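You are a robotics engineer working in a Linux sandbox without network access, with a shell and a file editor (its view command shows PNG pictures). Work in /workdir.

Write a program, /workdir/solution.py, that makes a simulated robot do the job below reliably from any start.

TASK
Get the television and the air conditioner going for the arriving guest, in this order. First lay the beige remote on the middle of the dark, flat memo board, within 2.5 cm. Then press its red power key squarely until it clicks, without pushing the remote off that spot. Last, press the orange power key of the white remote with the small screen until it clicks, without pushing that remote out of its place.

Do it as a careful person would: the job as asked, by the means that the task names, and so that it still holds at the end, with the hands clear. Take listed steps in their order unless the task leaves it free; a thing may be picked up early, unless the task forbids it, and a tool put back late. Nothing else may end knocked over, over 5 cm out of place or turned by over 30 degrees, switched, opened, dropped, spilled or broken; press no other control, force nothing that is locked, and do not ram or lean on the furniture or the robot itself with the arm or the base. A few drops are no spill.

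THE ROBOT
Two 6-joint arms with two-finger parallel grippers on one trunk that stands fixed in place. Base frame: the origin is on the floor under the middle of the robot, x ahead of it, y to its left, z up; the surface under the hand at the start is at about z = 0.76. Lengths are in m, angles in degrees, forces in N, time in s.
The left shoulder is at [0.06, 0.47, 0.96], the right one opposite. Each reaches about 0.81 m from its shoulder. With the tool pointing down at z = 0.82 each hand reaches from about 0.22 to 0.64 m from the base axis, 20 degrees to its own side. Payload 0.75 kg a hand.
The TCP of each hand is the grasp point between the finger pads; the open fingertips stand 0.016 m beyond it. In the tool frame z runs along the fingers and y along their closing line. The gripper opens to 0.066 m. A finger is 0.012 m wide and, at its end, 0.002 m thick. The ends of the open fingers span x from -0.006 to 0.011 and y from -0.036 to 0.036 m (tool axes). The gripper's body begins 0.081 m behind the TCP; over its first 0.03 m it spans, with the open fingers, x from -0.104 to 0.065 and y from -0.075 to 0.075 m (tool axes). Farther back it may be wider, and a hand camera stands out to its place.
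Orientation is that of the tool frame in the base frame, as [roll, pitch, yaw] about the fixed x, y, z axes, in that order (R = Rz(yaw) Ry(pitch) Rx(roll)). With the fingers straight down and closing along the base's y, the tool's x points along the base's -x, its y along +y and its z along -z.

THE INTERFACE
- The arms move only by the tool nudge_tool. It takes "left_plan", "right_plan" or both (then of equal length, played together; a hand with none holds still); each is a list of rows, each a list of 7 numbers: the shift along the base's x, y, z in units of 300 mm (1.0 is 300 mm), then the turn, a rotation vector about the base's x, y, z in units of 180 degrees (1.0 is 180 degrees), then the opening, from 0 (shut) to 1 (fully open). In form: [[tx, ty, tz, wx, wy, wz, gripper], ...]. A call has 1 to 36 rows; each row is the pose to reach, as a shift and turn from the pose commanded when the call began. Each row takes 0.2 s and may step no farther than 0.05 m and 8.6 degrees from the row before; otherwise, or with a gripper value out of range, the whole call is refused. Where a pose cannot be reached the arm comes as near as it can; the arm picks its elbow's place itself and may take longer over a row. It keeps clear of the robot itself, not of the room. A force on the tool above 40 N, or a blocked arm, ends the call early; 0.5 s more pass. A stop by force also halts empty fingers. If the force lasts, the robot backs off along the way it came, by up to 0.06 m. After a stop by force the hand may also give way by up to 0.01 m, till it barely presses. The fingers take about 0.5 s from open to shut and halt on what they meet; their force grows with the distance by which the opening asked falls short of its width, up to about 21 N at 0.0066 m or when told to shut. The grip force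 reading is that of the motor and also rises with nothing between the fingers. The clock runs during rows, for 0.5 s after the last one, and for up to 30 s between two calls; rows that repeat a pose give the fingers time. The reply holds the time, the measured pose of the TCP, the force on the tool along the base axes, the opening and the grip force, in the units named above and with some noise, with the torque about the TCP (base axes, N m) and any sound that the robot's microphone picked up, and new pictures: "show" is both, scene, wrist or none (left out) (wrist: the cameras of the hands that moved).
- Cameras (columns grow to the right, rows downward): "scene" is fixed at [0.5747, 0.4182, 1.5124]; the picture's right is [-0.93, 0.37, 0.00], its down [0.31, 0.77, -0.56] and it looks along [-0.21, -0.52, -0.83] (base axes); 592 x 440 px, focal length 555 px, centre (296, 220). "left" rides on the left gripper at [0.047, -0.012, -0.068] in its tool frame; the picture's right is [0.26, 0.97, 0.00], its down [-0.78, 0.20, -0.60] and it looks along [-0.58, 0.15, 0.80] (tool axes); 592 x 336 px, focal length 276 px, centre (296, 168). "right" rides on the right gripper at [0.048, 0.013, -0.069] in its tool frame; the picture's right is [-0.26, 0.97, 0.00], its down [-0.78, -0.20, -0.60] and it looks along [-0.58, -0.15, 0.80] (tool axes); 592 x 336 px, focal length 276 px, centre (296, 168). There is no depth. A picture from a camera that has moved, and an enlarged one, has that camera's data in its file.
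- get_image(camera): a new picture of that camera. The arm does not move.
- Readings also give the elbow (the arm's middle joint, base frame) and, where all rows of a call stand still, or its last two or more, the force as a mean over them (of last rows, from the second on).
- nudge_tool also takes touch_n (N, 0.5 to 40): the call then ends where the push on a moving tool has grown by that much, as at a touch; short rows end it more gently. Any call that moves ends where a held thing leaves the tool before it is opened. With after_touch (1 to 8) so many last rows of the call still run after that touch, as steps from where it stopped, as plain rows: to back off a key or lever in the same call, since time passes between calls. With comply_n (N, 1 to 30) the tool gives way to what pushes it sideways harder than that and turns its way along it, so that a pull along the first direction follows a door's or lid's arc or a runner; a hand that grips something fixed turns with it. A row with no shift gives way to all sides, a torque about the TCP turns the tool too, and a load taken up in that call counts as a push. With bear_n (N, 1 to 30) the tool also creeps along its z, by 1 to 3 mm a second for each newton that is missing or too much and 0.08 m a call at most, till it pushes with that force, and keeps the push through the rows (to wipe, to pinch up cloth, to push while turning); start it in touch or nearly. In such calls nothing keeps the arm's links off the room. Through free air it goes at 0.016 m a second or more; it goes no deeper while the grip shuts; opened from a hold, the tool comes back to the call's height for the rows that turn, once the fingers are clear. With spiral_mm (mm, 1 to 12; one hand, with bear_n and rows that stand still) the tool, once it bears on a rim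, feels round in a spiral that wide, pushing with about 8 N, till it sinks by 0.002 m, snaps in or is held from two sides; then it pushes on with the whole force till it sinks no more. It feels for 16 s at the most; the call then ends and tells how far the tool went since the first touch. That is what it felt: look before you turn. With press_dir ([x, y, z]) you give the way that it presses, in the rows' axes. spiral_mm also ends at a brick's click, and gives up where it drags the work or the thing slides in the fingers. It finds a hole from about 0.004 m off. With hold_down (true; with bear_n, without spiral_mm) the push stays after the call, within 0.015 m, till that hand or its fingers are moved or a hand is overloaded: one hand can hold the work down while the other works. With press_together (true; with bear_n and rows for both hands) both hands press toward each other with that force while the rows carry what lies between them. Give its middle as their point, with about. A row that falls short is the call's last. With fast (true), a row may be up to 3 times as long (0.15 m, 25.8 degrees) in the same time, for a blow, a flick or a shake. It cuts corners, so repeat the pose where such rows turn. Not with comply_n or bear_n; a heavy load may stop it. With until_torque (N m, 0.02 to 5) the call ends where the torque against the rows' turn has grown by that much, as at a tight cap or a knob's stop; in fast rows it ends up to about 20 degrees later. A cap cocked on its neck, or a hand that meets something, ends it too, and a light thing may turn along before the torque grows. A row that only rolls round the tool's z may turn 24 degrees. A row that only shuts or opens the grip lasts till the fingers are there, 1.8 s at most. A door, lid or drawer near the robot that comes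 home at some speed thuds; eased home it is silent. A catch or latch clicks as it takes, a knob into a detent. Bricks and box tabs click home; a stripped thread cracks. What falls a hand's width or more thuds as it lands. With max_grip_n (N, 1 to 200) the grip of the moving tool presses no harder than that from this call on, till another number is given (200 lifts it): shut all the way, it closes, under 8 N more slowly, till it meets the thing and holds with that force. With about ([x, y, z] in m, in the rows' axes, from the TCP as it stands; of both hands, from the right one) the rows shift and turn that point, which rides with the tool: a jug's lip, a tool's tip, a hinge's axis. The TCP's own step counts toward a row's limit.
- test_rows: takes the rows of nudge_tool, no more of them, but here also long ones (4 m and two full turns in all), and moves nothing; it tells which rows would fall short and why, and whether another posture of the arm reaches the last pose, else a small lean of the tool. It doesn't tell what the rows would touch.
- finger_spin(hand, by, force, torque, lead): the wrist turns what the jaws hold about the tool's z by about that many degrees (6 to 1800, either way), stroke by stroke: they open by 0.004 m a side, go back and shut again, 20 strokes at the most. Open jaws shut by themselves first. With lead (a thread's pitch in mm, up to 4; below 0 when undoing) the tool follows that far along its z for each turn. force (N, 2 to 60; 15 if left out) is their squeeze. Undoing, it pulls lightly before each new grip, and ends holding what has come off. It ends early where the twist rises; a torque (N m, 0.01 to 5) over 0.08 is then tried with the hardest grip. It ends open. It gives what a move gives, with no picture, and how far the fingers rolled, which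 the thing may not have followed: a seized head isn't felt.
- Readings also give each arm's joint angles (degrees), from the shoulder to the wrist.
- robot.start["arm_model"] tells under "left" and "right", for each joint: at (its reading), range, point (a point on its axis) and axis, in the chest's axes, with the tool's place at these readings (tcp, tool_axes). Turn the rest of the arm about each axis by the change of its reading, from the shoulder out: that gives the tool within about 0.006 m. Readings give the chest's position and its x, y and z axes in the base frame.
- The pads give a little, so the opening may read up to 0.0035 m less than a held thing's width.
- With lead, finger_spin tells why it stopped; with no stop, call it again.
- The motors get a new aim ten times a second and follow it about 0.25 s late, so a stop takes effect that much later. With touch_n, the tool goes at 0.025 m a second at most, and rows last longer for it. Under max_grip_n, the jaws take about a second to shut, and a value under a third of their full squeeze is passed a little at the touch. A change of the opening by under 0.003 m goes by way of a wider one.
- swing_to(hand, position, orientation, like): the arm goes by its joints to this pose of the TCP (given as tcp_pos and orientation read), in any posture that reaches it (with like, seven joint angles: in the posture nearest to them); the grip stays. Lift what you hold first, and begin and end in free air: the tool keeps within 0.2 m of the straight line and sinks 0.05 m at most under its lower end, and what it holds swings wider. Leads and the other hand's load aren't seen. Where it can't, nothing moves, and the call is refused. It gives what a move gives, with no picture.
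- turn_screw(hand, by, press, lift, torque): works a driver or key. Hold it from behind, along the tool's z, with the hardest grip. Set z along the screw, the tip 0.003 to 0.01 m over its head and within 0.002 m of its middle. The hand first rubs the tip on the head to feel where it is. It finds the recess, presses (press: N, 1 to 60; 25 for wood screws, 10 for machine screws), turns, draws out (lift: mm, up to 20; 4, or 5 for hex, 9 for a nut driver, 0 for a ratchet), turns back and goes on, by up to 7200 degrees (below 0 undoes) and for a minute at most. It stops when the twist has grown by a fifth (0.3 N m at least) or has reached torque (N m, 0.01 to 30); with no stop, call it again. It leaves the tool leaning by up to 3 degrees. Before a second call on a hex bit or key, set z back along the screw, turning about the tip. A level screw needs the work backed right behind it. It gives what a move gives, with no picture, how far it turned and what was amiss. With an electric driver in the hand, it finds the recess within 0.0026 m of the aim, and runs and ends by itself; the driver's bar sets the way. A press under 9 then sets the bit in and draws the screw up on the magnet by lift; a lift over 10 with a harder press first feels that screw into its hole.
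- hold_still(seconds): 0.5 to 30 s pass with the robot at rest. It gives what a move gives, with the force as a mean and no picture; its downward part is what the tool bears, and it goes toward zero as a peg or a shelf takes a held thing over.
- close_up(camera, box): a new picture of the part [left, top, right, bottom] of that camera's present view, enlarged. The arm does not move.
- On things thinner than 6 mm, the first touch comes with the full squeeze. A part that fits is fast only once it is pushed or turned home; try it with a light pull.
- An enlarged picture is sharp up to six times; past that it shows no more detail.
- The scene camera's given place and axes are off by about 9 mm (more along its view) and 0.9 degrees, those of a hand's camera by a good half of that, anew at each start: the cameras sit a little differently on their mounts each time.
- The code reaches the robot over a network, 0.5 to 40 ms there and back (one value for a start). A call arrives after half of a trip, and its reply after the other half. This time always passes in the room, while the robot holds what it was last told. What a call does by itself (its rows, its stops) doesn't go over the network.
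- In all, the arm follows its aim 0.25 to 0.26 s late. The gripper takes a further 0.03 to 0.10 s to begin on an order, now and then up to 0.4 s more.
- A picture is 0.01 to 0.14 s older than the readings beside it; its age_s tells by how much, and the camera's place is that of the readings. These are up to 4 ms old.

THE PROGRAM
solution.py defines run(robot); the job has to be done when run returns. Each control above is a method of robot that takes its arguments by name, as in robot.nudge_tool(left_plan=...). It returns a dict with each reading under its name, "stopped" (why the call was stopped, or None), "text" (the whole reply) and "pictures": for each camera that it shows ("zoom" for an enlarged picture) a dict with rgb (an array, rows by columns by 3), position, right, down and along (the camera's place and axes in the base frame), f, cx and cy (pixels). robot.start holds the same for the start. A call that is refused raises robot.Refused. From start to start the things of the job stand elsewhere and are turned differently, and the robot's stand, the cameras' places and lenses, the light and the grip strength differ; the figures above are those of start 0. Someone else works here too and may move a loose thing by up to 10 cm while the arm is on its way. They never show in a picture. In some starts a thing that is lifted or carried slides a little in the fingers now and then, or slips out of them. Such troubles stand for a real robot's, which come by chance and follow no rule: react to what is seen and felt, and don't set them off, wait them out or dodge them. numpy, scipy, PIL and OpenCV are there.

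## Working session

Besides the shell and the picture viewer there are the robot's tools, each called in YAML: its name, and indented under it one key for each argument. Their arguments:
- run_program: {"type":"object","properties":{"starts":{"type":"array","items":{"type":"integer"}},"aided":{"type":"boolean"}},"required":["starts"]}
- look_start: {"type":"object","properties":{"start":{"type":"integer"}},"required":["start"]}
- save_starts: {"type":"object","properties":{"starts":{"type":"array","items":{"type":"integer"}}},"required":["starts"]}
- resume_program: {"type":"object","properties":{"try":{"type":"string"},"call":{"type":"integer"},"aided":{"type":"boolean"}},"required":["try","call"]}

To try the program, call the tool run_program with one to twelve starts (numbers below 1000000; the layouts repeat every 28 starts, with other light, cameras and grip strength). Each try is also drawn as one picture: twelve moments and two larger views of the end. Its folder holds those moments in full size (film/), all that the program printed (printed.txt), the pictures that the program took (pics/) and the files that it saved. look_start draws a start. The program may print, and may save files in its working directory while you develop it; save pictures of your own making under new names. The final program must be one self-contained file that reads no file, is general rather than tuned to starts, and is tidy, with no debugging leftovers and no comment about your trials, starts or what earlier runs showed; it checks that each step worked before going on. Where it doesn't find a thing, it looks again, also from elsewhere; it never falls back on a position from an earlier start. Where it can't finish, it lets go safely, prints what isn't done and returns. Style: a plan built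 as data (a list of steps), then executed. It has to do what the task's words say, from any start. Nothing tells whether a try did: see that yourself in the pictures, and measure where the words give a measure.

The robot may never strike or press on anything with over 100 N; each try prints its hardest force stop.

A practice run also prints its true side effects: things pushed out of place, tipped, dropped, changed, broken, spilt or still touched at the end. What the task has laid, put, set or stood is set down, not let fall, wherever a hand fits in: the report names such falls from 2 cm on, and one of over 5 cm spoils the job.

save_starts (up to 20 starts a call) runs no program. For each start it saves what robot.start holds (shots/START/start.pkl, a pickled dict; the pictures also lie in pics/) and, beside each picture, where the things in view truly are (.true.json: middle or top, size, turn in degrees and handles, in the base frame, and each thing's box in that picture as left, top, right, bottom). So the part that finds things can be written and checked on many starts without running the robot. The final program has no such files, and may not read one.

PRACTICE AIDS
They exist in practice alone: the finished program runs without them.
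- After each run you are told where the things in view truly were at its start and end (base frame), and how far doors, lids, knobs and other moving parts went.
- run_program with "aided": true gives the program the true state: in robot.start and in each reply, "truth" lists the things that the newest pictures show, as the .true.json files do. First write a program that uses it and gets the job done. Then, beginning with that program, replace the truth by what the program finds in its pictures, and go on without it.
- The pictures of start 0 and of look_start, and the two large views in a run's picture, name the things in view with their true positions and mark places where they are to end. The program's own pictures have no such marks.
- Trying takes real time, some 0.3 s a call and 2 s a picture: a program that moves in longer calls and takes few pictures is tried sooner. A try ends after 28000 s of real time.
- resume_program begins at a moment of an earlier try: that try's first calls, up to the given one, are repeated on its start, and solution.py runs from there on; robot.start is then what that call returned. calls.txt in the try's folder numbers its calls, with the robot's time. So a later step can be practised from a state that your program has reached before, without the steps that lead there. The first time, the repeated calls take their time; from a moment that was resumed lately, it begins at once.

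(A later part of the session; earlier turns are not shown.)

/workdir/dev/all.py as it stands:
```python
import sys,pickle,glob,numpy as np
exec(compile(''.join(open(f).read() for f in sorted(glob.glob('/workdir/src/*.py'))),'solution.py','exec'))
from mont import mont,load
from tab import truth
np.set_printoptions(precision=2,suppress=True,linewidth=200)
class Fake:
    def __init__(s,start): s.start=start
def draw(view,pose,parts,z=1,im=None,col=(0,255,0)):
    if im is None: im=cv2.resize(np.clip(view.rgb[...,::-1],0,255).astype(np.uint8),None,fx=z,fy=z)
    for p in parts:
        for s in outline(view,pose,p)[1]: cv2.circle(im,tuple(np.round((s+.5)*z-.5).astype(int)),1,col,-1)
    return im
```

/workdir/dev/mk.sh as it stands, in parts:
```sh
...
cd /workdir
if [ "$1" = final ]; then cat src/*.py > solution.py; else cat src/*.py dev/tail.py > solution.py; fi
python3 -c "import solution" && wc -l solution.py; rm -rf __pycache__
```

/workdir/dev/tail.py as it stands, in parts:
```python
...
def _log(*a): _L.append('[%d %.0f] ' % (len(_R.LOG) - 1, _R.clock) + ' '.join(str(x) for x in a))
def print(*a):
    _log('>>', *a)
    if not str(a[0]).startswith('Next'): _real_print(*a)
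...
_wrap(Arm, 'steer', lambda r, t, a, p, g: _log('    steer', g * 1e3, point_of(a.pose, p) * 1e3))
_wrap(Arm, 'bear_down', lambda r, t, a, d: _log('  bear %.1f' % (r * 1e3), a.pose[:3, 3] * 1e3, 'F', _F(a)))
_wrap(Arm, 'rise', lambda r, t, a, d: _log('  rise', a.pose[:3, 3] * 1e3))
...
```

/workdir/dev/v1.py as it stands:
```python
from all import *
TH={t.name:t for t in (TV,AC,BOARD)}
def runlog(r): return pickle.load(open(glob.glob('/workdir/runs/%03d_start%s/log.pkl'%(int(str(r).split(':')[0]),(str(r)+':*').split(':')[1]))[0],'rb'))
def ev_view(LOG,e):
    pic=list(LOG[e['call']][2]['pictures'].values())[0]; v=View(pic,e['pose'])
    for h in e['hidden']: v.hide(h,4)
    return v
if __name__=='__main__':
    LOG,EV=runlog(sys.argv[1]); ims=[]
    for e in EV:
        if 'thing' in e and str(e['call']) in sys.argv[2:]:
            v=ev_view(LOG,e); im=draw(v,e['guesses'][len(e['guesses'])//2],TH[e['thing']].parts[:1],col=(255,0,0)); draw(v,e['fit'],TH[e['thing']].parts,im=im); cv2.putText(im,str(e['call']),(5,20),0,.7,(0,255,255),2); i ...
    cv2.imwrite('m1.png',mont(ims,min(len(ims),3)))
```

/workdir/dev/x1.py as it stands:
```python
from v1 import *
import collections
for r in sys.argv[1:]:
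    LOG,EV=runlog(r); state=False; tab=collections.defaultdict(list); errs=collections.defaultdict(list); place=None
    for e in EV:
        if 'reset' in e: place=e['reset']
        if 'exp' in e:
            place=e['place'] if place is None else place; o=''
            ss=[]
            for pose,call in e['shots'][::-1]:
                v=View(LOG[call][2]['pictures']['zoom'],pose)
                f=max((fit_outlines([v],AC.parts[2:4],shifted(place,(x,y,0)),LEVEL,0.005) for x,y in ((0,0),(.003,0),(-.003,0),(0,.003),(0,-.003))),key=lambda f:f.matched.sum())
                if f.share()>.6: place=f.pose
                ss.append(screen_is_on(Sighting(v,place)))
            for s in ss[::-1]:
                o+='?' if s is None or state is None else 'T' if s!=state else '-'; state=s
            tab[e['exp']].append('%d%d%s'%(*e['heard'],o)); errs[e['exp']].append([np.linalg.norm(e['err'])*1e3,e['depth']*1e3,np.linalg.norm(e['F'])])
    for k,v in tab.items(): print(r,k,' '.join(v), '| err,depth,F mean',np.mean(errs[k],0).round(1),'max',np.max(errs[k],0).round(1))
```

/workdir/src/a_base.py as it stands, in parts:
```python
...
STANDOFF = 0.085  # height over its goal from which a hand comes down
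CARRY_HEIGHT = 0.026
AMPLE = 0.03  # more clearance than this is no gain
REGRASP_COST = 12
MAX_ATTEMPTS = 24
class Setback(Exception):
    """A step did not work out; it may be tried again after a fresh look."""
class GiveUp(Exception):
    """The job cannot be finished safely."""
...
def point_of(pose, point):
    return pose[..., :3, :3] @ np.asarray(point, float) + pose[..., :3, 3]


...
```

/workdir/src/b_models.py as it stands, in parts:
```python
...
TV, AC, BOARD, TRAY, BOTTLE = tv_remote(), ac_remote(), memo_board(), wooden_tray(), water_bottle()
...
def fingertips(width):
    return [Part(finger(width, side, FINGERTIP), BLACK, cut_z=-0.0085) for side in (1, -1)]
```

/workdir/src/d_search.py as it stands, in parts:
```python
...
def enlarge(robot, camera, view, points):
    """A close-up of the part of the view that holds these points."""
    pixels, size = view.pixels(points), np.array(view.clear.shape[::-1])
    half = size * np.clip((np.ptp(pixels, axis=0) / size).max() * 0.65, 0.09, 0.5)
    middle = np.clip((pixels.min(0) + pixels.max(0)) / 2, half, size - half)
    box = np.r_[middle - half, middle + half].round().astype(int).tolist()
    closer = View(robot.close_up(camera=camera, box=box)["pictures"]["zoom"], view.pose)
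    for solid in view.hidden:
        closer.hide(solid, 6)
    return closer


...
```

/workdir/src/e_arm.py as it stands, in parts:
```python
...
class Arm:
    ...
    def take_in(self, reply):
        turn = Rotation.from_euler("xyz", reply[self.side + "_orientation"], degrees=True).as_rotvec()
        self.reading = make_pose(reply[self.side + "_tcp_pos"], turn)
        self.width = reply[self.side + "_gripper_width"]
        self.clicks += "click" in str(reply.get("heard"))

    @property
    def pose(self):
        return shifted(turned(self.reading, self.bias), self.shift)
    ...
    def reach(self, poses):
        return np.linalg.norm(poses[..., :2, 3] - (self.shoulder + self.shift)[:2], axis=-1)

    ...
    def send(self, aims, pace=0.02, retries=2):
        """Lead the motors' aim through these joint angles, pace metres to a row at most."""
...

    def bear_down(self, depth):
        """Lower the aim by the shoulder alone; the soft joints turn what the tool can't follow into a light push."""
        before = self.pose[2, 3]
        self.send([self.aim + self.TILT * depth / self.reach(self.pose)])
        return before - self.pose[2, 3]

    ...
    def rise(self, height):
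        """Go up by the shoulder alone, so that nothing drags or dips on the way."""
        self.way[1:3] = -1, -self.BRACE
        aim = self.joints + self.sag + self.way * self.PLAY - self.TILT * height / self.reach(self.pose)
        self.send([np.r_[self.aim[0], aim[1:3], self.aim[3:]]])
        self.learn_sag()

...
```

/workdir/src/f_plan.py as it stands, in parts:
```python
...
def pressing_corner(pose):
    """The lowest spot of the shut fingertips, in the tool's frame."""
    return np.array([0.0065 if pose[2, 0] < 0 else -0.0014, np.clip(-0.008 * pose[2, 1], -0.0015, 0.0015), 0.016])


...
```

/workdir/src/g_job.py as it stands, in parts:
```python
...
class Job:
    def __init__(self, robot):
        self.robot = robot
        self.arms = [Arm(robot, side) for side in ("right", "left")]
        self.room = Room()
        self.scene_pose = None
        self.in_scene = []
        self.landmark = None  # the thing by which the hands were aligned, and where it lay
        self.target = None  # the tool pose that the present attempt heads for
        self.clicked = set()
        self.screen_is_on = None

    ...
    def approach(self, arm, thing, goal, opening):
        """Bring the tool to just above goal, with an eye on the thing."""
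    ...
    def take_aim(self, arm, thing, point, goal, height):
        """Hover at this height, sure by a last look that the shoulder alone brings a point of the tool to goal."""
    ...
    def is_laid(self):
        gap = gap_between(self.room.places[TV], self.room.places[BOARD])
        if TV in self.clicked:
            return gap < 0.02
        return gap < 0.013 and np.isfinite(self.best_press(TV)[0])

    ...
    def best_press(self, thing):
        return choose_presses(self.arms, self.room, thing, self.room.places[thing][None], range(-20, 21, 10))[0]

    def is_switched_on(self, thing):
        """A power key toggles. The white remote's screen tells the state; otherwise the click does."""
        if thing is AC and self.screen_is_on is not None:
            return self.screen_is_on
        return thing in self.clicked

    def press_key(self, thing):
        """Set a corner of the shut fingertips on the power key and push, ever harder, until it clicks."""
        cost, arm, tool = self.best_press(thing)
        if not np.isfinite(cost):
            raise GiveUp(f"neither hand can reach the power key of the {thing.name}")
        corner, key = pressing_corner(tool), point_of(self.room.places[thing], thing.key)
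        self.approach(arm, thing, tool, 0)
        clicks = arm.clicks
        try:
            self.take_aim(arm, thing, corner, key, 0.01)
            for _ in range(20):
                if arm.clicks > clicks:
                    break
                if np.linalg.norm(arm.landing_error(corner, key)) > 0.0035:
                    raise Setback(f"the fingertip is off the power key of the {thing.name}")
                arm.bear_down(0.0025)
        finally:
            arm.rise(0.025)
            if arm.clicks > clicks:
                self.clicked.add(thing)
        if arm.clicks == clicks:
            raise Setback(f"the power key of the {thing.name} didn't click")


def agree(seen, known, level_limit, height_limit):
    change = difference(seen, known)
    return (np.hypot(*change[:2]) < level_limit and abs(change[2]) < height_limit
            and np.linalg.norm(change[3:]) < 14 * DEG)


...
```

run_program:
  starts: [0,28,56]
  aided: true

```text
start 0: the program ran to its end; ended at 737 s after 455 calls; force stops 0; side effects: none; picture: runs/019_start0/film.png
truly, at the start (base frame, m): TV remote middle [0.542, -0.139, 0.768], turned 90.0 degrees; memo board middle [0.561, 0.012, 0.764], turned -174.0 degrees; TV power key middle [0.605, -0.15, 0.776], slid to -0.0 (shut 0.0, open 0.002); air conditioner power key middle [0.513, 0.213, 0.778], slid to -0.0 (shut 0.0, open 0.002); air conditioner remote middle [0.483, 0.204, 0.769], turned 89.0 degrees; lid middle [0.35, 0.22, 0.931], turned 70.0 degrees; lid middle [0.345, 0.29, 0.931], turned 85.0 degrees; water bottle middle [0.35, 0.22, 0.847], turned 70.0 degrees; night light middle [0.315, 0.06, 0.835], turned 90.0 degrees; water bottle middle [0.345, 0.29, 0.847], turned 85.0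 degrees; lid middle [0.35, 0.36, 0.931], turned 100.0 degrees; wooden tray middle [0.46, -0.415, 0.791], turned 90.0 degrees; channel up key middle [0.59, -0.151, 0.776], slid to -0.0 (shut 0.0, open 0.002); water bottle middle [0.35, 0.36, 0.847], turned 100.0 degrees; cooler key middle [0.475, 0.195, 0.778], slid to -0.0 (shut 0.0, open 0.002); warmer key middle [0.475, 0.214, 0.778], slid to -0.0 (shut 0.0, open 0.002)
truly, at the end (base frame, m): TV remote middle [0.542, -0.139, 0.768], turned 90.0 degrees; memo board middle [0.561, 0.012, 0.764], turned -174.0 degrees; air conditioner power key middle [0.519, 0.212, 0.778], slid to -0.0 (shut 0.0, open 0.002); air conditioner remote middle [0.488, 0.203, 0.769], turned 89.0 degrees; lid middle [0.35, 0.36, 0.931], turned 100.0 degrees; lid middle [0.345, 0.29, 0.931], turned 85.0 degrees; water bottle middle [0.35, 0.36, 0.847], turned 100.0 degrees; lid middle [0.35, 0.22, 0.931], turned 70.0 degrees; water bottle middle [0.345, 0.29, 0.847], turned 85.0 degrees; water bottle middle [0.35, 0.22, 0.847], turned 70.0 degrees; wooden tray middle [0.46, -0.415, 0.791], turned 90.0 degrees
truly, parts that move: TV power key slides from 0 (shut) to 2 (open) mm: -0 at the start, -0 to -0 on the way, -0 at the end; air conditioner power key slides from 0 (shut) to 2 (open) mm: -0 at the start, -0 to 1.5 on the way, -0 at the end; channel up key slides from 0 (shut) to 2 (open) mm: -0 at the start, -0 to -0 on the way, -0 at the end; cooler key slides from 0 (shut) to 2 (open) mm: -0 at the start, -0 to -0 on the way, -0 at the end; warmer key slides from 0 (shut) to 2 (open) mm: -0 at the start, -0 to -0 on the way, -0 at the end; fan speed key slides from 0 (shut) to 2 (open) mm: -0 at the start, -0 to -0 on the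 way, -0 at the end; swing key slides from 0 (shut) to 2 (open) mm: -0 at the start, -0 to -0 on the way, -0 at the end; volume down key slides from 0 (shut) to 2 (open) mm: -0 at the start, -0 to -0 on the way, -0 at the end

start 28: the program ran to its end; ended at 712 s after 438 calls; force stops 0; side effects: none; picture: runs/019_start28/film.png
truly, at the start (base frame, m): TV remote middle [0.542, -0.139, 0.768], turned 90.0 degrees; memo board middle [0.561, 0.012, 0.764], turned -174.0 degrees; air conditioner power key middle [0.513, 0.213, 0.778], slid to -0.0 (shut 0.0, open 0.002); air conditioner remote middle [0.483, 0.204, 0.769], turned 89.0 degrees; lid middle [0.35, 0.22, 0.931], turned 70.0 degrees; lid middle [0.345, 0.29, 0.931], turned 85.0 degrees; water bottle middle [0.35, 0.22, 0.847], turned 70.0 degrees; lid middle [0.35, 0.36, 0.931], turned 100.0 degrees; water bottle middle [0.345, 0.29, 0.847], turned 85.0 degrees; night light middle [0.315, 0.06, 0.835], turned 90.0 degrees; water bottle middle [0.35, 0.36, 0.847], turned 100.0 degrees; cooler key middle [0.475, 0.195, 0.778], slid to -0.0 (shut 0.0, open 0.002); warmer key middle [0.475, 0.214, 0.778], slid to -0.0 (shut 0.0, open 0.002); lid middle [0.345, 0.43, 0.931], turned 115.0 degrees; fan speed key middle [0.494, 0.194, 0.778], slid to -0.0 (shut 0.0, open 0.002); swing key middle [0.494, 0.213, 0.778], slid to -0.0 (shut 0.0, open 0.002)
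truly, at the end (base frame, m): TV remote middle [0.542, -0.139, 0.768], turned 90.0 degrees; memo board middle [0.561, 0.012, 0.764], turned -174.0 degrees; TV power key middle [0.605, -0.15, 0.776], slid to -0.0 (shut 0.0, open 0.002); air conditioner power key middle [0.523, 0.209, 0.778], slid to -0.0 (shut 0.0, open 0.002); air conditioner remote middle [0.493, 0.2, 0.769], turned 88.0 degrees; lid middle [0.345, 0.43, 0.931], turned 115.0 degrees; lid middle [0.35, 0.36, 0.931], turned 100.0 degrees; lid middle [0.355, 0.54, 0.867], turned 90.0 degrees; lid middle [0.345, 0.29, 0.931], turned 85.0 degrees; water bottle middle [0.345, 0.43, 0.847], turned 115.0 degrees; water bottle middle [0.35, 0.36, 0.847], turned 100.0 degrees; tea tin middle [0.355, 0.54, 0.816], turned 90.0 degrees; lid middle [0.35, 0.22, 0.931], turned 70.0 degrees; water bottle middle [0.345, 0.29, 0.847], turned 85.0 degrees; water bottle middle [0.35, 0.22, 0.847], turned 70.0 degrees; mug middle [0.42, 0.67, 0.807], turned 60.0 degrees
truly, parts that move: air conditioner power key slides from 0 (shut) to 2 (open) mm: -0 at the start, -0 to 1.5 on the way, -0 at the end; cooler key slides from 0 (shut) to 2 (open) mm: -0 at the start, -0 to -0 on the way, -0 at the end; warmer key slides from 0 (shut) to 2 (open) mm: -0 at the start, -0 to -0 on the way, -0 at the end; fan speed key slides from 0 (shut) to 2 (open) mm: -0 at the start, -0 to -0 on the way, -0 at the end; swing key slides from 0 (shut) to 2 (open) mm: -0 at the start, -0 to -0 on the way, -0 at the end; TV power key slides from 0 (shut) to 2 (open) mm: -0 at the start, -0 to -0 on the way, -0 at the end; TV remote key 1 slides from 0 (shut) to 2 (open) mm: -0 at the start, -0 to -0 on the way, -0 at the end; volume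 down key slides from 0 (shut) to 2 (open) mm: -0 at the start, -0 to -0 on the way, -0 at the end

start 56: the program ran to its end; ended at 689 s after 436 calls; force stops 0; side effects: none; picture: runs/019_start56/film.png
truly, at the start (base frame, m): TV remote middle [0.542, -0.139, 0.768], turned 90.0 degrees; memo board middle [0.561, 0.012, 0.764], turned -174.0 degrees; TV power key middle [0.605, -0.15, 0.776], slid to -0.0 (shut 0.0, open 0.002); air conditioner power key middle [0.513, 0.213, 0.778], slid to -0.0 (shut 0.0, open 0.002); air conditioner remote middle [0.483, 0.204, 0.769], turned 89.0 degrees; lid middle [0.35, 0.22, 0.931], turned 70.0 degrees; lid middle [0.345, 0.29, 0.931], turned 85.0 degrees; night light middle [0.315, 0.06, 0.835], turned 90.0 degrees; water bottle middle [0.35, 0.22, 0.847], turned 70.0 degrees; TV remote key 0 middle [0.506, -0.139, 0.776], slid to -0.0 (shut 0.0, open 0.002); lid middle [0.35, 0.36, 0.931], turned 100.0 degrees; TV remote key 9 middle [0.523, -0.151, 0.776], slid to -0.0 (shut 0.0, open 0.002); TV remote key 8 middle [0.523, -0.139, 0.776], slid to -0.0 (shut 0.0, open 0.002); TV remote key 7 middle [0.523, -0.128, 0.776], slid to -0.0 (shut 0.0, open 0.002); water bottle middle [0.345, 0.29, 0.847], turned 85.0 degrees; TV remote key 5 middle [0.54, -0.139, 0.776], slid to -0.0 (shut 0.0, open 0.002)
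truly, at the end (base frame, m): TV remote middle [0.542, -0.139, 0.768], turned 90.0 degrees; memo board middle [0.561, 0.012, 0.764], turned -174.0 degrees; TV power key middle [0.605, -0.15, 0.776], slid to -0.0 (shut 0.0, open 0.002); air conditioner power key middle [0.518, 0.206, 0.778], slid to -0.0 (shut 0.0, open 0.002); air conditioner remote middle [0.487, 0.198, 0.769], turned 87.0 degrees; lid middle [0.35, 0.36, 0.931], turned 100.0 degrees; lid middle [0.345, 0.29, 0.931], turned 85.0 degrees; water bottle middle [0.345, 0.43, 0.847], turned 115.0 degrees; water bottle middle [0.35, 0.36, 0.847], turned 100.0 degrees; lid middle [0.35, 0.22, 0.931], turned 70.0 degrees; water bottle middle [0.345, 0.29, 0.847], turned 85.0 degrees; water bottle middle [0.35, 0.22, 0.847], turned 70.0 degrees; wooden tray middle [0.46, -0.415, 0.791], turned 90.0 degrees
truly, parts that move: TV power key slides from 0 (shut) to 2 (open) mm: -0 at the start, -0 to -0 on the way, -0 at the end; air conditioner power key slides from 0 (shut) to 2 (open) mm: -0 at the start, -0 to 1.5 on the way, -0 at the end; TV remote key 0 slides from 0 (shut) to 2 (open) mm: -0 at the start, -0 to -0 on the way, -0 at the end; TV remote key 9 slides from 0 (shut) to 2 (open) mm: -0 at the start, -0 to -0 on the way, -0 at the end; TV remote key 8 slides from 0 (shut) to 2 (open) mm: -0 at the start, -0 to -0 on the way, -0 at the end; TV remote key 7 slides from 0 (shut) to 2 (open) mm: -0 at the start, -0 to -0 on the way, -0 at the end; TV remote key 5 slides from 0 (shut) to 2 (open) mm: -0 at the start, -0 to -0 on the way, -0 at the end; cooler key slides from 0 (shut) to 2 (open) mm: -0 at the start, -0 to -0 on the way, -0 at the end
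```

```bash
cd /workdir/dev && python3 x1.py 19:0 19:28 19:56 | sort -k2,3; grep -h "stopped\|failed" ../runs/019_start*/log.txt | cut -c1-130 | head -20
```

```text
19:0 (0, 15) 10T 10T 10T 10T 20T 10T 10T | err,depth,F mean [ 1.2 -0.9 13.5] max [ 1.9 -0.6 17.5]
19:28 (0, 15) 10T 20- 10T 10T 10T 10- 10- | err,depth,F mean [ 1.9 -1.4 13.5] max [ 3.1 -1.2 23.9]
19:56 (0, 15) 10- 10- 10- 10- 20- 10- 10T | err,depth,F mean [ 1.6 -1.4 16.7] max [ 2.9 -1.  21.9]
19:0 (10, 0) 10T 10- 20- 10- 10- 10- 10- | err,depth,F mean [ 1.2 -0.8 14.5] max [ 2.  -0.6 15.6]
19:28 (10, 0) 20T 10T 10- 20- 10- 20- 10T | err,depth,F mean [ 0.9 -1.1 15.8] max [ 1.4 -0.9 21.6]
19:56 (10, 0) 10T 10- 10- 10- 10- 10- 10- | err,depth,F mean [ 1.9 -1.3 15.8] max [ 2.5 -1.  21.7]
19:0 (10, 10) 10T 10T 20- 10T 20T 10- 10- | err,depth,F mean [ 0.9 -0.8 15.4] max [ 1.5 -0.7 21.8]
19:28 (10, 10) 10T 20- 10- 20- 10T 10- 20- | err,depth,F mean [ 1.2 -1.3 16. ] max [ 1.6 -1.1 20.5]
19:56 (10, 10) 10- 10- 10- 20- 10- 10- 10- | err,depth,F mean [ 1.6 -1.3 16.6] max [ 2.1 -1.1 22. ]
19:0 (10, 20) 10- 20- 10- 10- 10- 10- 10- | err,depth,F mean [ 1.4 -1.1 14.2] max [ 2.1 -0.8 20.3]
19:28 (10, 20) 10- 10- 10- 10- 10- 10- 10- | err,depth,F mean [ 0.9 -1.5 15.7] max [ 1.9 -1.2 18.8]
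19:56 (10, 20) 10- 10- 10- 10- 10- 10- 20- | err,depth,F mean [ 1.4 -1.4 15.6] max [ 2.5 -1.1 22. ]
19:0 (20, 15) 10T 10- 10- 10- 10T 10- 10T | err,depth,F mean [ 1.4 -0.3 15.5] max [ 2.  -0.1 17. ]
19:28 (20, 15) 10T 10T 10T 10- 10T 10T 10T | err,depth,F mean [ 1.3 -0.6 17.3] max [ 2.5 -0.3 19.7]
19:56 (20, 15) 10T 10- 10- 10- 10- 10- 10- | err,depth,F mean [ 1.5 -0.5 16.8] max [ 2.6 -0.2 20.7]
19:0 (5, 5) 10- 20- 10T 10T 10- 10- 10T | err,depth,F mean [ 1.5 -0.8 17.9] max [ 2.2 -0.5 22.5]
19:28 (5, 5) 10- 10- 20- 10- 10- 10- 10- | err,depth,F mean [ 2.1 -1.4 17.5] max [ 3.1 -1.2 24.2]
19:56 (5, 5) 10- 10- 10- 10- 10- 20- 10- | err,depth,F mean [ 1.7 -1.3 15.4] max [ 2.6 -1.  24. ]
```

```bash
cd /workdir/dev && cat > x2.py <<'E'
from v1 import *
ims=[]
for run in sys.argv[1:]:
    LOG,EV=runlog(run)
    for e in [e for e in EV if 'exp' in e][:21]:
        im=cv2.cvtColor(LOG[e['shots'][0][1]][2]['pictures']['zoom']['rgb'],cv2.COLOR_RGB2BGR); h,w=im.shape[:2]
        im=cv2.resize(im[:int(.5*h),int(.1*w):int(.6*w)],(140,110)); im=np.clip(im*2.0,0,255).astype('uint8')
        cv2.putText(im,'%s %d%d'%(e['exp'],*e['heard']),(2,14),0,0.4,(0,0,255),1); ims.append(im)
while len(ims)%14: ims.append(ims[0]*0)
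cv2.imwrite('m1.png',np.vstack([np.hstack(ims[i:i+14]) for i in range(0,len(ims),14)]))
E
python3 x2.py 19:28 19:56; grep -n -A22 "^def screen_is_on" ../src/d_search.py
```

```text
144:def screen_is_on(sighting):
145-    """True if the white remote's screen shows tall digits, False for flat dashes, None if it can't be read."""
146-    steps = np.arange(-0.011, 0.011, 0.0005)
147-    across, along = grid(steps, steps)
148-    points = transform(sighting.pose, np.c_[along, across, 0 * along] + (*SCREEN, AC.size[2]))
149-    if not sighting.view.shows(points).all():
150-        return None
151-    lines = 1 + sighting.view.colours(points).mean(1).reshape(len(steps), -1)
152-    ink = 1 - np.percentile(lines, 10, axis=1) / np.median(lines)
153-    return np.mean(ink > ink.max() / 2) > 0.3 if ink.max() > 0.1 else None
154-
155-
156-def find_tray(view):
157-    """The tray's pose, from the outline of the tan patch that it makes; a corner of it is enough."""
158-    tan = cv2.morphologyEx(tanness(view.rgb), cv2.MORPH_OPEN, np.ones((5, 5)))
159-    painted = copy(view)
160-    painted.rgb = cv2.GaussianBlur(np.dstack([100 * tan] * 3), (0, 0), 0.7)
161-    places = [place for yaws in np.arange(0, 180, 7.5).reshape(4, -1) * DEG for least in (0.25, 0.06)
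162-              for place in likely_places(view, tanness, TRAY.size, DESK_Z, 0.7, 2, yaws, least)]
163-    fit = max((fit_outlines([painted], TRAY.parts, place, LEVEL, 0.035) for place in places),
164-              key=Fit.merit, default=None)
165-    return levelled(fit.pose, DESK_Z) if fit and fit.share() > 0.5 else None
166-
```

View /workdir/dev/m1.png

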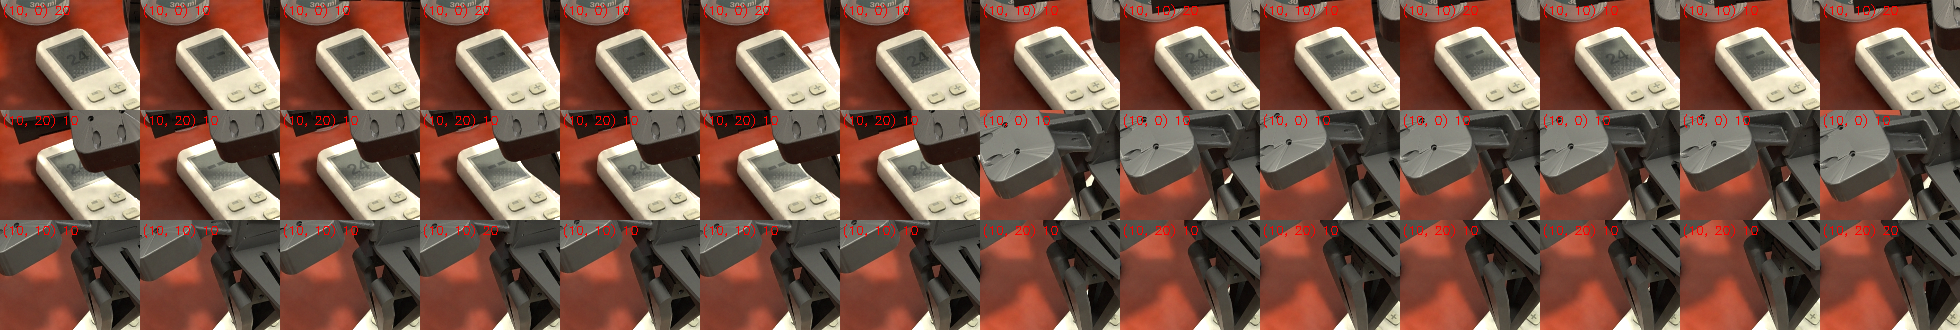

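```bash
cd /workdir/dev && cat > x6.py <<'E'
from v1 import *
np.set_printoptions(precision=1,suppress=True,linewidth=200)
for run in sys.argv[1:]:
    LOG,EV=runlog(run)
    for e in EV:
        if 'exp' in e:
            c=e['shots'][0][1]
            for cc in (c-1,c):
              t=[t for t in LOG[cc][2].get('truth',[]) if 'conditioner power' in t['name']]
              if t: print(run,cc,e['heard'],e['err'][:2]*1e3,'%.1f'%(e['depth']*1e3),{k:v for k,v in t[0].items() if k not in('name','box')})
E
python3 x6.py 16:28 16:31 | cut -c1-330 | head -24
```

```text
16:28 34 [1, 0] [ 0.7 -0.3] -1.4 {'centre': [0.513, 0.213, 0.777], 'handles': [[0.513, 0.213, 0.778]], 'moves': 'slides', 'axis': [0.0, 0.0, -1.0], 'now': 0.0015, 'shut_open': [0.0, 0.002]}
16:28 35 [1, 0] [ 0.7 -0.3] -1.4 {'centre': [0.513, 0.213, 0.777], 'handles': [[0.513, 0.213, 0.778]], 'moves': 'slides', 'axis': [0.0, 0.0, -1.0], 'now': 0.0015, 'shut_open': [0.0, 0.002]}
16:28 43 [1, 0] [-2.2  1. ] -1.6 {'centre': [0.513, 0.213, 0.777], 'handles': [[0.513, 0.213, 0.778]], 'moves': 'slides', 'axis': [0.0, 0.0, -1.0], 'now': 0.0015, 'shut_open': [0.0, 0.002]}
16:28 44 [1, 0] [-2.2  1. ] -1.6 {'centre': [0.513, 0.213, 0.777], 'handles': [[0.513, 0.213, 0.778]], 'moves': 'slides', 'axis': [0.0, 0.0, -1.0], 'now': 0.0015, 'shut_open': [0.0, 0.002]}
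16:28 52 [1, 0] [-0.5 -0.6] -1.3 {'centre': [0.514, 0.212, 0.777], 'handles': [[0.514, 0.212, 0.778]], 'moves': 'slides', 'axis': [0.0, 0.0, -1.0], 'now': 0.0015, 'shut_open': [0.0, 0.002]}
16:28 53 [1, 0] [-0.5 -0.6] -1.3 {'centre': [0.514, 0.212, 0.777], 'handles': [[0.514, 0.212, 0.778]], 'moves': 'slides', 'axis': [0.0, 0.0, -1.0], 'now': 0.0015, 'shut_open': [0.0, 0.002]}
16:28 68 [1, 0] [-2.  1.] -1.5 {'centre': [0.515, 0.211, 0.777], 'handles': [[0.515, 0.211, 0.778]], 'moves': 'slides', 'axis': [0.0, 0.0, -1.0], 'now': 0.0015, 'shut_open': [0.0, 0.002]}
16:28 69 [1, 0] [-2.  1.] -1.5 {'centre': [0.515, 0.211, 0.777], 'handles': [[0.515, 0.211, 0.778]], 'moves': 'slides', 'axis': [0.0, 0.0, -1.0], 'now': 0.0015, 'shut_open': [0.0, 0.002]}
16:28 77 [2, 0] [-1.4 -0.3] -1.7 {'centre': [0.515, 0.211, 0.777], 'handles': [[0.515, 0.211, 0.778]], 'moves': 'slides', 'axis': [0.0, 0.0, -1.0], 'now': 0.0015, 'shut_open': [0.0, 0.002]}
16:28 78 [2, 0] [-1.4 -0.3] -1.7 {'centre': [0.515, 0.211, 0.777], 'handles': [[0.515, 0.211, 0.778]], 'moves': 'slides', 'axis': [0.0, 0.0, -1.0], 'now': 0.0015, 'shut_open': [0.0, 0.002]}
16:28 88 [1, 0] [1.7 0.4] -1.6 {'centre': [0.516, 0.211, 0.777], 'handles': [[0.516, 0.211, 0.778]], 'moves': 'slides', 'axis': [0.0, 0.0, -1.0], 'now': 0.0015, 'shut_open': [0.0, 0.002]}
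16:28 89 [1, 0] [1.7 0.4] -1.6 {'centre': [0.516, 0.211, 0.777], 'handles': [[0.516, 0.211, 0.778]], 'moves': 'slides', 'axis': [0.0, 0.0, -1.0], 'now': 0.0015, 'shut_open': [0.0, 0.002]}
16:28 97 [1, 0] [-1.1 -0.7] -1.2 {'centre': [0.516, 0.211, 0.777], 'handles': [[0.516, 0.211, 0.778]], 'moves': 'slides', 'axis': [0.0, 0.0, -1.0], 'now': 0.0015, 'shut_open': [0.0, 0.002]}
16:28 98 [1, 0] [-1.1 -0.7] -1.2 {'centre': [0.516, 0.211, 0.777], 'handles': [[0.516, 0.211, 0.778]], 'moves': 'slides', 'axis': [0.0, 0.0, -1.0], 'now': 0.0015, 'shut_open': [0.0, 0.002]}
16:28 114 [1, 0] [-0.1  0.8] -1.6 {'centre': [0.516, 0.211, 0.777], 'handles': [[0.516, 0.211, 0.778]], 'moves': 'slides', 'axis': [0.0, 0.0, -1.0], 'now': 0.0015, 'shut_open': [0.0, 0.002]}
16:28 115 [1, 0] [-0.1  0.8] -1.6 {'centre': [0.516, 0.211, 0.777], 'handles': [[0.516, 0.211, 0.778]], 'moves': 'slides', 'axis': [0.0, 0.0, -1.0], 'now': 0.0015, 'shut_open': [0.0, 0.002]}
16:28 127 [1, 0] [ 0.1 -0.4] -1.3 {'centre': [0.516, 0.211, 0.777], 'handles': [[0.516, 0.211, 0.778]], 'moves': 'slides', 'axis': [0.0, 0.0, -1.0], 'now': 0.0015, 'shut_open': [0.0, 0.002]}
16:28 128 [1, 0] [ 0.1 -0.4] -1.3 {'centre': [0.516, 0.211, 0.777], 'handles': [[0.516, 0.211, 0.778]], 'moves': 'slides', 'axis': [0.0, 0.0, -1.0], 'now': 0.0015, 'shut_open': [0.0, 0.002]}
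16:28 139 [2, 0] [-0.9  0.6] -0.5 {'centre': [0.506, 0.22, 0.778], 'handles': [[0.506, 0.22, 0.78]], 'moves': 'slides', 'axis': [0.0, 0.0, -1.0], 'now': -0.0, 'shut_open': [0.0, 0.002]}
16:28 140 [2, 0] [-0.9  0.6] -0.5 {'centre': [0.506, 0.22, 0.778], 'handles': [[0.506, 0.22, 0.78]], 'moves': 'slides', 'axis': [0.0, 0.0, -1.0], 'now': -0.0, 'shut_open': [0.0, 0.002]}
16:31 33 [1, 0] [-0.9 -0.9] -0.7 {'centre': [0.543, 0.09, 0.777], 'handles': [[0.543, 0.09, 0.778]], 'moves': 'slides', 'axis': [0.0, 0.0, -1.0], 'now': 0.0015, 'shut_open': [0.0, 0.002]}
16:31 34 [1, 0] [-0.9 -0.9] -0.7 {'centre': [0.543, 0.09, 0.777], 'handles': [[0.543, 0.09, 0.778]], 'moves': 'slides', 'axis': [0.0, 0.0, -1.0], 'now': 0.0015, 'shut_open': [0.0, 0.002]}
16:31 42 [1, 0] [-1.9  0.8] -0.8 {'centre': [0.543, 0.09, 0.777], 'handles': [[0.543, 0.09, 0.778]], 'moves': 'slides', 'axis': [0.0, 0.0, -1.0], 'now': 0.0015, 'shut_open': [0.0, 0.002]}
16:31 43 [1, 0] [-1.9  0.8] -0.8 {'centre': [0.543, 0.09, 0.777], 'handles': [[0.543, 0.09, 0.778]], 'moves': 'slides', 'axis': [0.0, 0.0, -1.0], 'now': 0.0015, 'shut_open': [0.0, 0.002]}
```

```bash
cd /workdir/dev && cat > x7.py <<'E'
from v1 import *
np.set_printoptions(precision=1,suppress=True,linewidth=200)
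for run in sys.argv[1:]:
    LOG,EV=runlog(run); o=''
    for i,(n,k,r) in enumerate(LOG):
        t=[t for t in r.get('truth',[]) if 'power' in t['name'] and abs(t.get('now',0))>1e-5]
        if t or r.get('heard'): o+=' %d:%s%s'%(i,'%.1f'%(t[0]['now']*1e3) if t else '?','c'*str(r.get('heard')).count('click'))
        elif o and o[-1]!='|': o+=' |'
    print(run,o)
E
python3 x7.py 15:28 15:16 17:31 7:6 8:3 9:23 9:24 9:16 14:28
```

```text
15:28  35:1.5c | 44:1.5c | 53:1.5c | 67:0.7 68:1.5c | 79:1.5cc | 87:1.5cc | 98:1.5c | 111:1.0c | 119:1.5cc | 131:1.5c | 140:1.5c | 154:0.2 155:1.5c | 164:1.5c | 173:1.5c | 182:1.5c | 195:0.7 196:1.5c | 204:1.5c | 212:1.5c | 221:1.5c | 234:0.1 235:1.3c | 244:1.5cc | 254:1.5c | 262:1.5c | 277:0.5 278:1.5cc | 287:1.5cc | 295:1.5cc | 303:1.5c | 316:0.1 317:0.5 318:1.5c | 327:1.5c | 335:1.5c | 343:1.5c | 357:0.1 358:1.5c |
15:16  36:1.5c | 46:1.5c | 55:1.5c | 69:0.7 70:1.0c | 79:1.5c | 89:1.5c | 99:1.5c | 114:1.1c | 123:1.5c | 134:1.5c | 145:1.5c | 161:0.8 162:1.5c | 172:1.5c | 182:1.5c | 192:1.5c | 208:1.3c | 217:1.5c | 226:1.5cc | 236:1.5c | 251:0.8 252:1.0c | 263:1.5cc | 273:1.5cc | 284:1.5c | 299:0.6 300:1.3c | 309:1.5c | 321:1.5c | 332:1.5c | 349:1.5c | 359:1.5c | 369:1.5c | 379:1.5c | 393:0.2 394:0.5 395:1.5c |
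17:31  33:1.5c | 41:1.5c | 55:1.5cc | 65:1.5c | 73:1.5c | 85:1.5c | 92:1.5c | 100:1.5c | 118:1.5c | 126:1.5cc | 133:1.5c | 147:1.5cc | 155:1.5c | 163:1.5c | 175:1.5c 176:?c | 182:1.5c | 189:1.3cccc 190:?cccc | 202:1.5c | 209:1.5c | 217:1.5c | 229:1.5c | 254:1.5c | 261:1.5c | 274:1.5c | 285:1.5c | 293:1.5c | 307:0.2 308:1.5c | 315:1.5c | 322:1.5c | 335:1.5c | 343:1.5c | 351:1.5c | 363:1.5c | 375:1.5c | 382:1.5c | 394:0.5 395:1.5c | 408:1.5c | 415:1.5c | 429:1.5c | 437:1.5c | 448:1.5c | 460:1.5c |
7:6  149:0.3 150:0.9 151:0.9c 152:0.9 | 185:0.5 186:1.5c 187:?c |
8:3  83:0.7 84:0.8 85:1.5c | 114:0.4 115:1.5c |
9:23  117:0.1 118:1.3c | 145:0.6 146:1.5c |
9:24  103:1.5c | 131:1.1c |
9:16  83:0.2 84:1.5c | 111:0.1 112:0.4 113:1.5cc |
14:28  151:0.4 152:1.5c | 179:1.3cc | 206:0.2 207:1.5c |
```

```bash
cd /workdir && python3 - <<'E'
p='src/e_arm.py'; s=open(p).read()
s=s.replace('''        self.clicks += "click" in str(reply.get("heard"))

    @property
    def pose''','''        self.listen(reply)

    def listen(self, reply):
        self.clicks += str(reply.get("heard")).count("click")

    @property
    def pose''')
s=s.replace('''        self.clicks += "click" in str(reply.get("heard"))
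        return reply["pictures"]''','''        self.listen(reply)
        return reply["pictures"]''')
s=s.replace('''        before = self.pose[2, 3]
        self.send([self.aim + self.TILT * depth / self.reach(self.pose)])
''','''        before = self.pose[2, 3]
        self.send([self.aim + self.TILT * depth / self.reach(self.pose)], 0.0125, retries)
''')
s=s.replace("def bear_down(self, depth):","def bear_down(self, depth, retries=2):")
open(p,'w').write(s)
p='src/g_job.py'; s=open(p).read()
s=s.replace("self.clicked = set()","self.clicks = {TV: 0, AC: 0}")
s=s.replace("if TV in self.clicked:","if self.clicks[TV]:")
a=s.index("    def is_switched_on"); b=s.index("def agree")
s=s[:a]+'''    def is_switched_on(self, thing):
        """Each click of a power key toggles; the white remote also tells its state on its screen."""
        if thing is AC and self.clicks[AC] and self.screen_is_on is not None:
            return self.screen_is_on
        return self.clicks[thing] % 2 == 1

    def press_key(self, thing):
        """Push the power key home with a corner of the shut fingertips.

        The stroke is brisk and unbroken, since a key that lingers half pressed rattles and toggles twice.
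        """
        cost, arm, tool = self.best_press(thing)
        if not np.isfinite(cost):
            raise GiveUp(f"neither hand can reach the power key of the {thing.name}")
        corner, key = pressing_corner(tool), point_of(self.room.places[thing], thing.key)
        self.approach(arm, thing, tool, 0)
        before = arm.clicks
        try:
            self.take_aim(arm, thing, corner, key, 0.01)
            arm.bear_down(point_of(arm.pose, corner)[2] - key[2] + KEY_STROKE, retries=0)
        finally:
            with suppress(Setback):
                arm.rise(0.025)
            self.clicks[thing] += arm.clicks - before
        if arm.clicks == before:
            raise Setback(f"the power key of the {thing.name} didn't click")


'''+s[b:]
open(p,'w').write(s)
p='src/a_base.py'; s=open(p).read()
s=s.replace("CARRY_HEIGHT = 0.026\n","CARRY_HEIGHT = 0.026\nKEY_STROKE = 0.015  # how far beyond a key's top the soft arm is aimed, for a push of about 10 N\n")
open(p,'w').write(s)
p='dev/tail.py'; s=open(p).read()
s=s.replace("lambda r, t, a, d: _log('  bear","lambda r, t, a, d, **k: _log('  bear")
open(p,'w').write(s)
E
dev/mk.sh; cat dev/sm.py
```

```text
1539 solution.py
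import sys,glob,re
for d in sorted(glob.glob('/workdir/runs/%03d_*'%int(sys.argv[1]))):
    print('==',d.split('/')[-1])
    for l in open(d+'/log.txt'):
        l=l.rstrip()
        if re.search(r'Setback|Giving|Not done|STOP|CARRY|PUSH|NOT SEEN|Traceback|Error',l) and 'click None' not in l.replace('click, click','XX'): print(l[:150])
        elif 'approached' in l: print(re.sub(r' +',' ',l)[:110])
        elif 'SURVEY' in l: last=l
        elif ' hold ' in l and max(abs(float(x)) for x in re.search(r'hold \[(.*)\]',l)[1].split())>2: print(l[:100])
    fs=[float(x) for x in re.findall(r'OK (0\.\d\d)',open(d+'/log.txt').read())]
    print('gap',re.search(r'gap (\S+)',last)[1],'min share',min(fs),'NOs',open(d+'/log.txt').read().count(' NO '))
```

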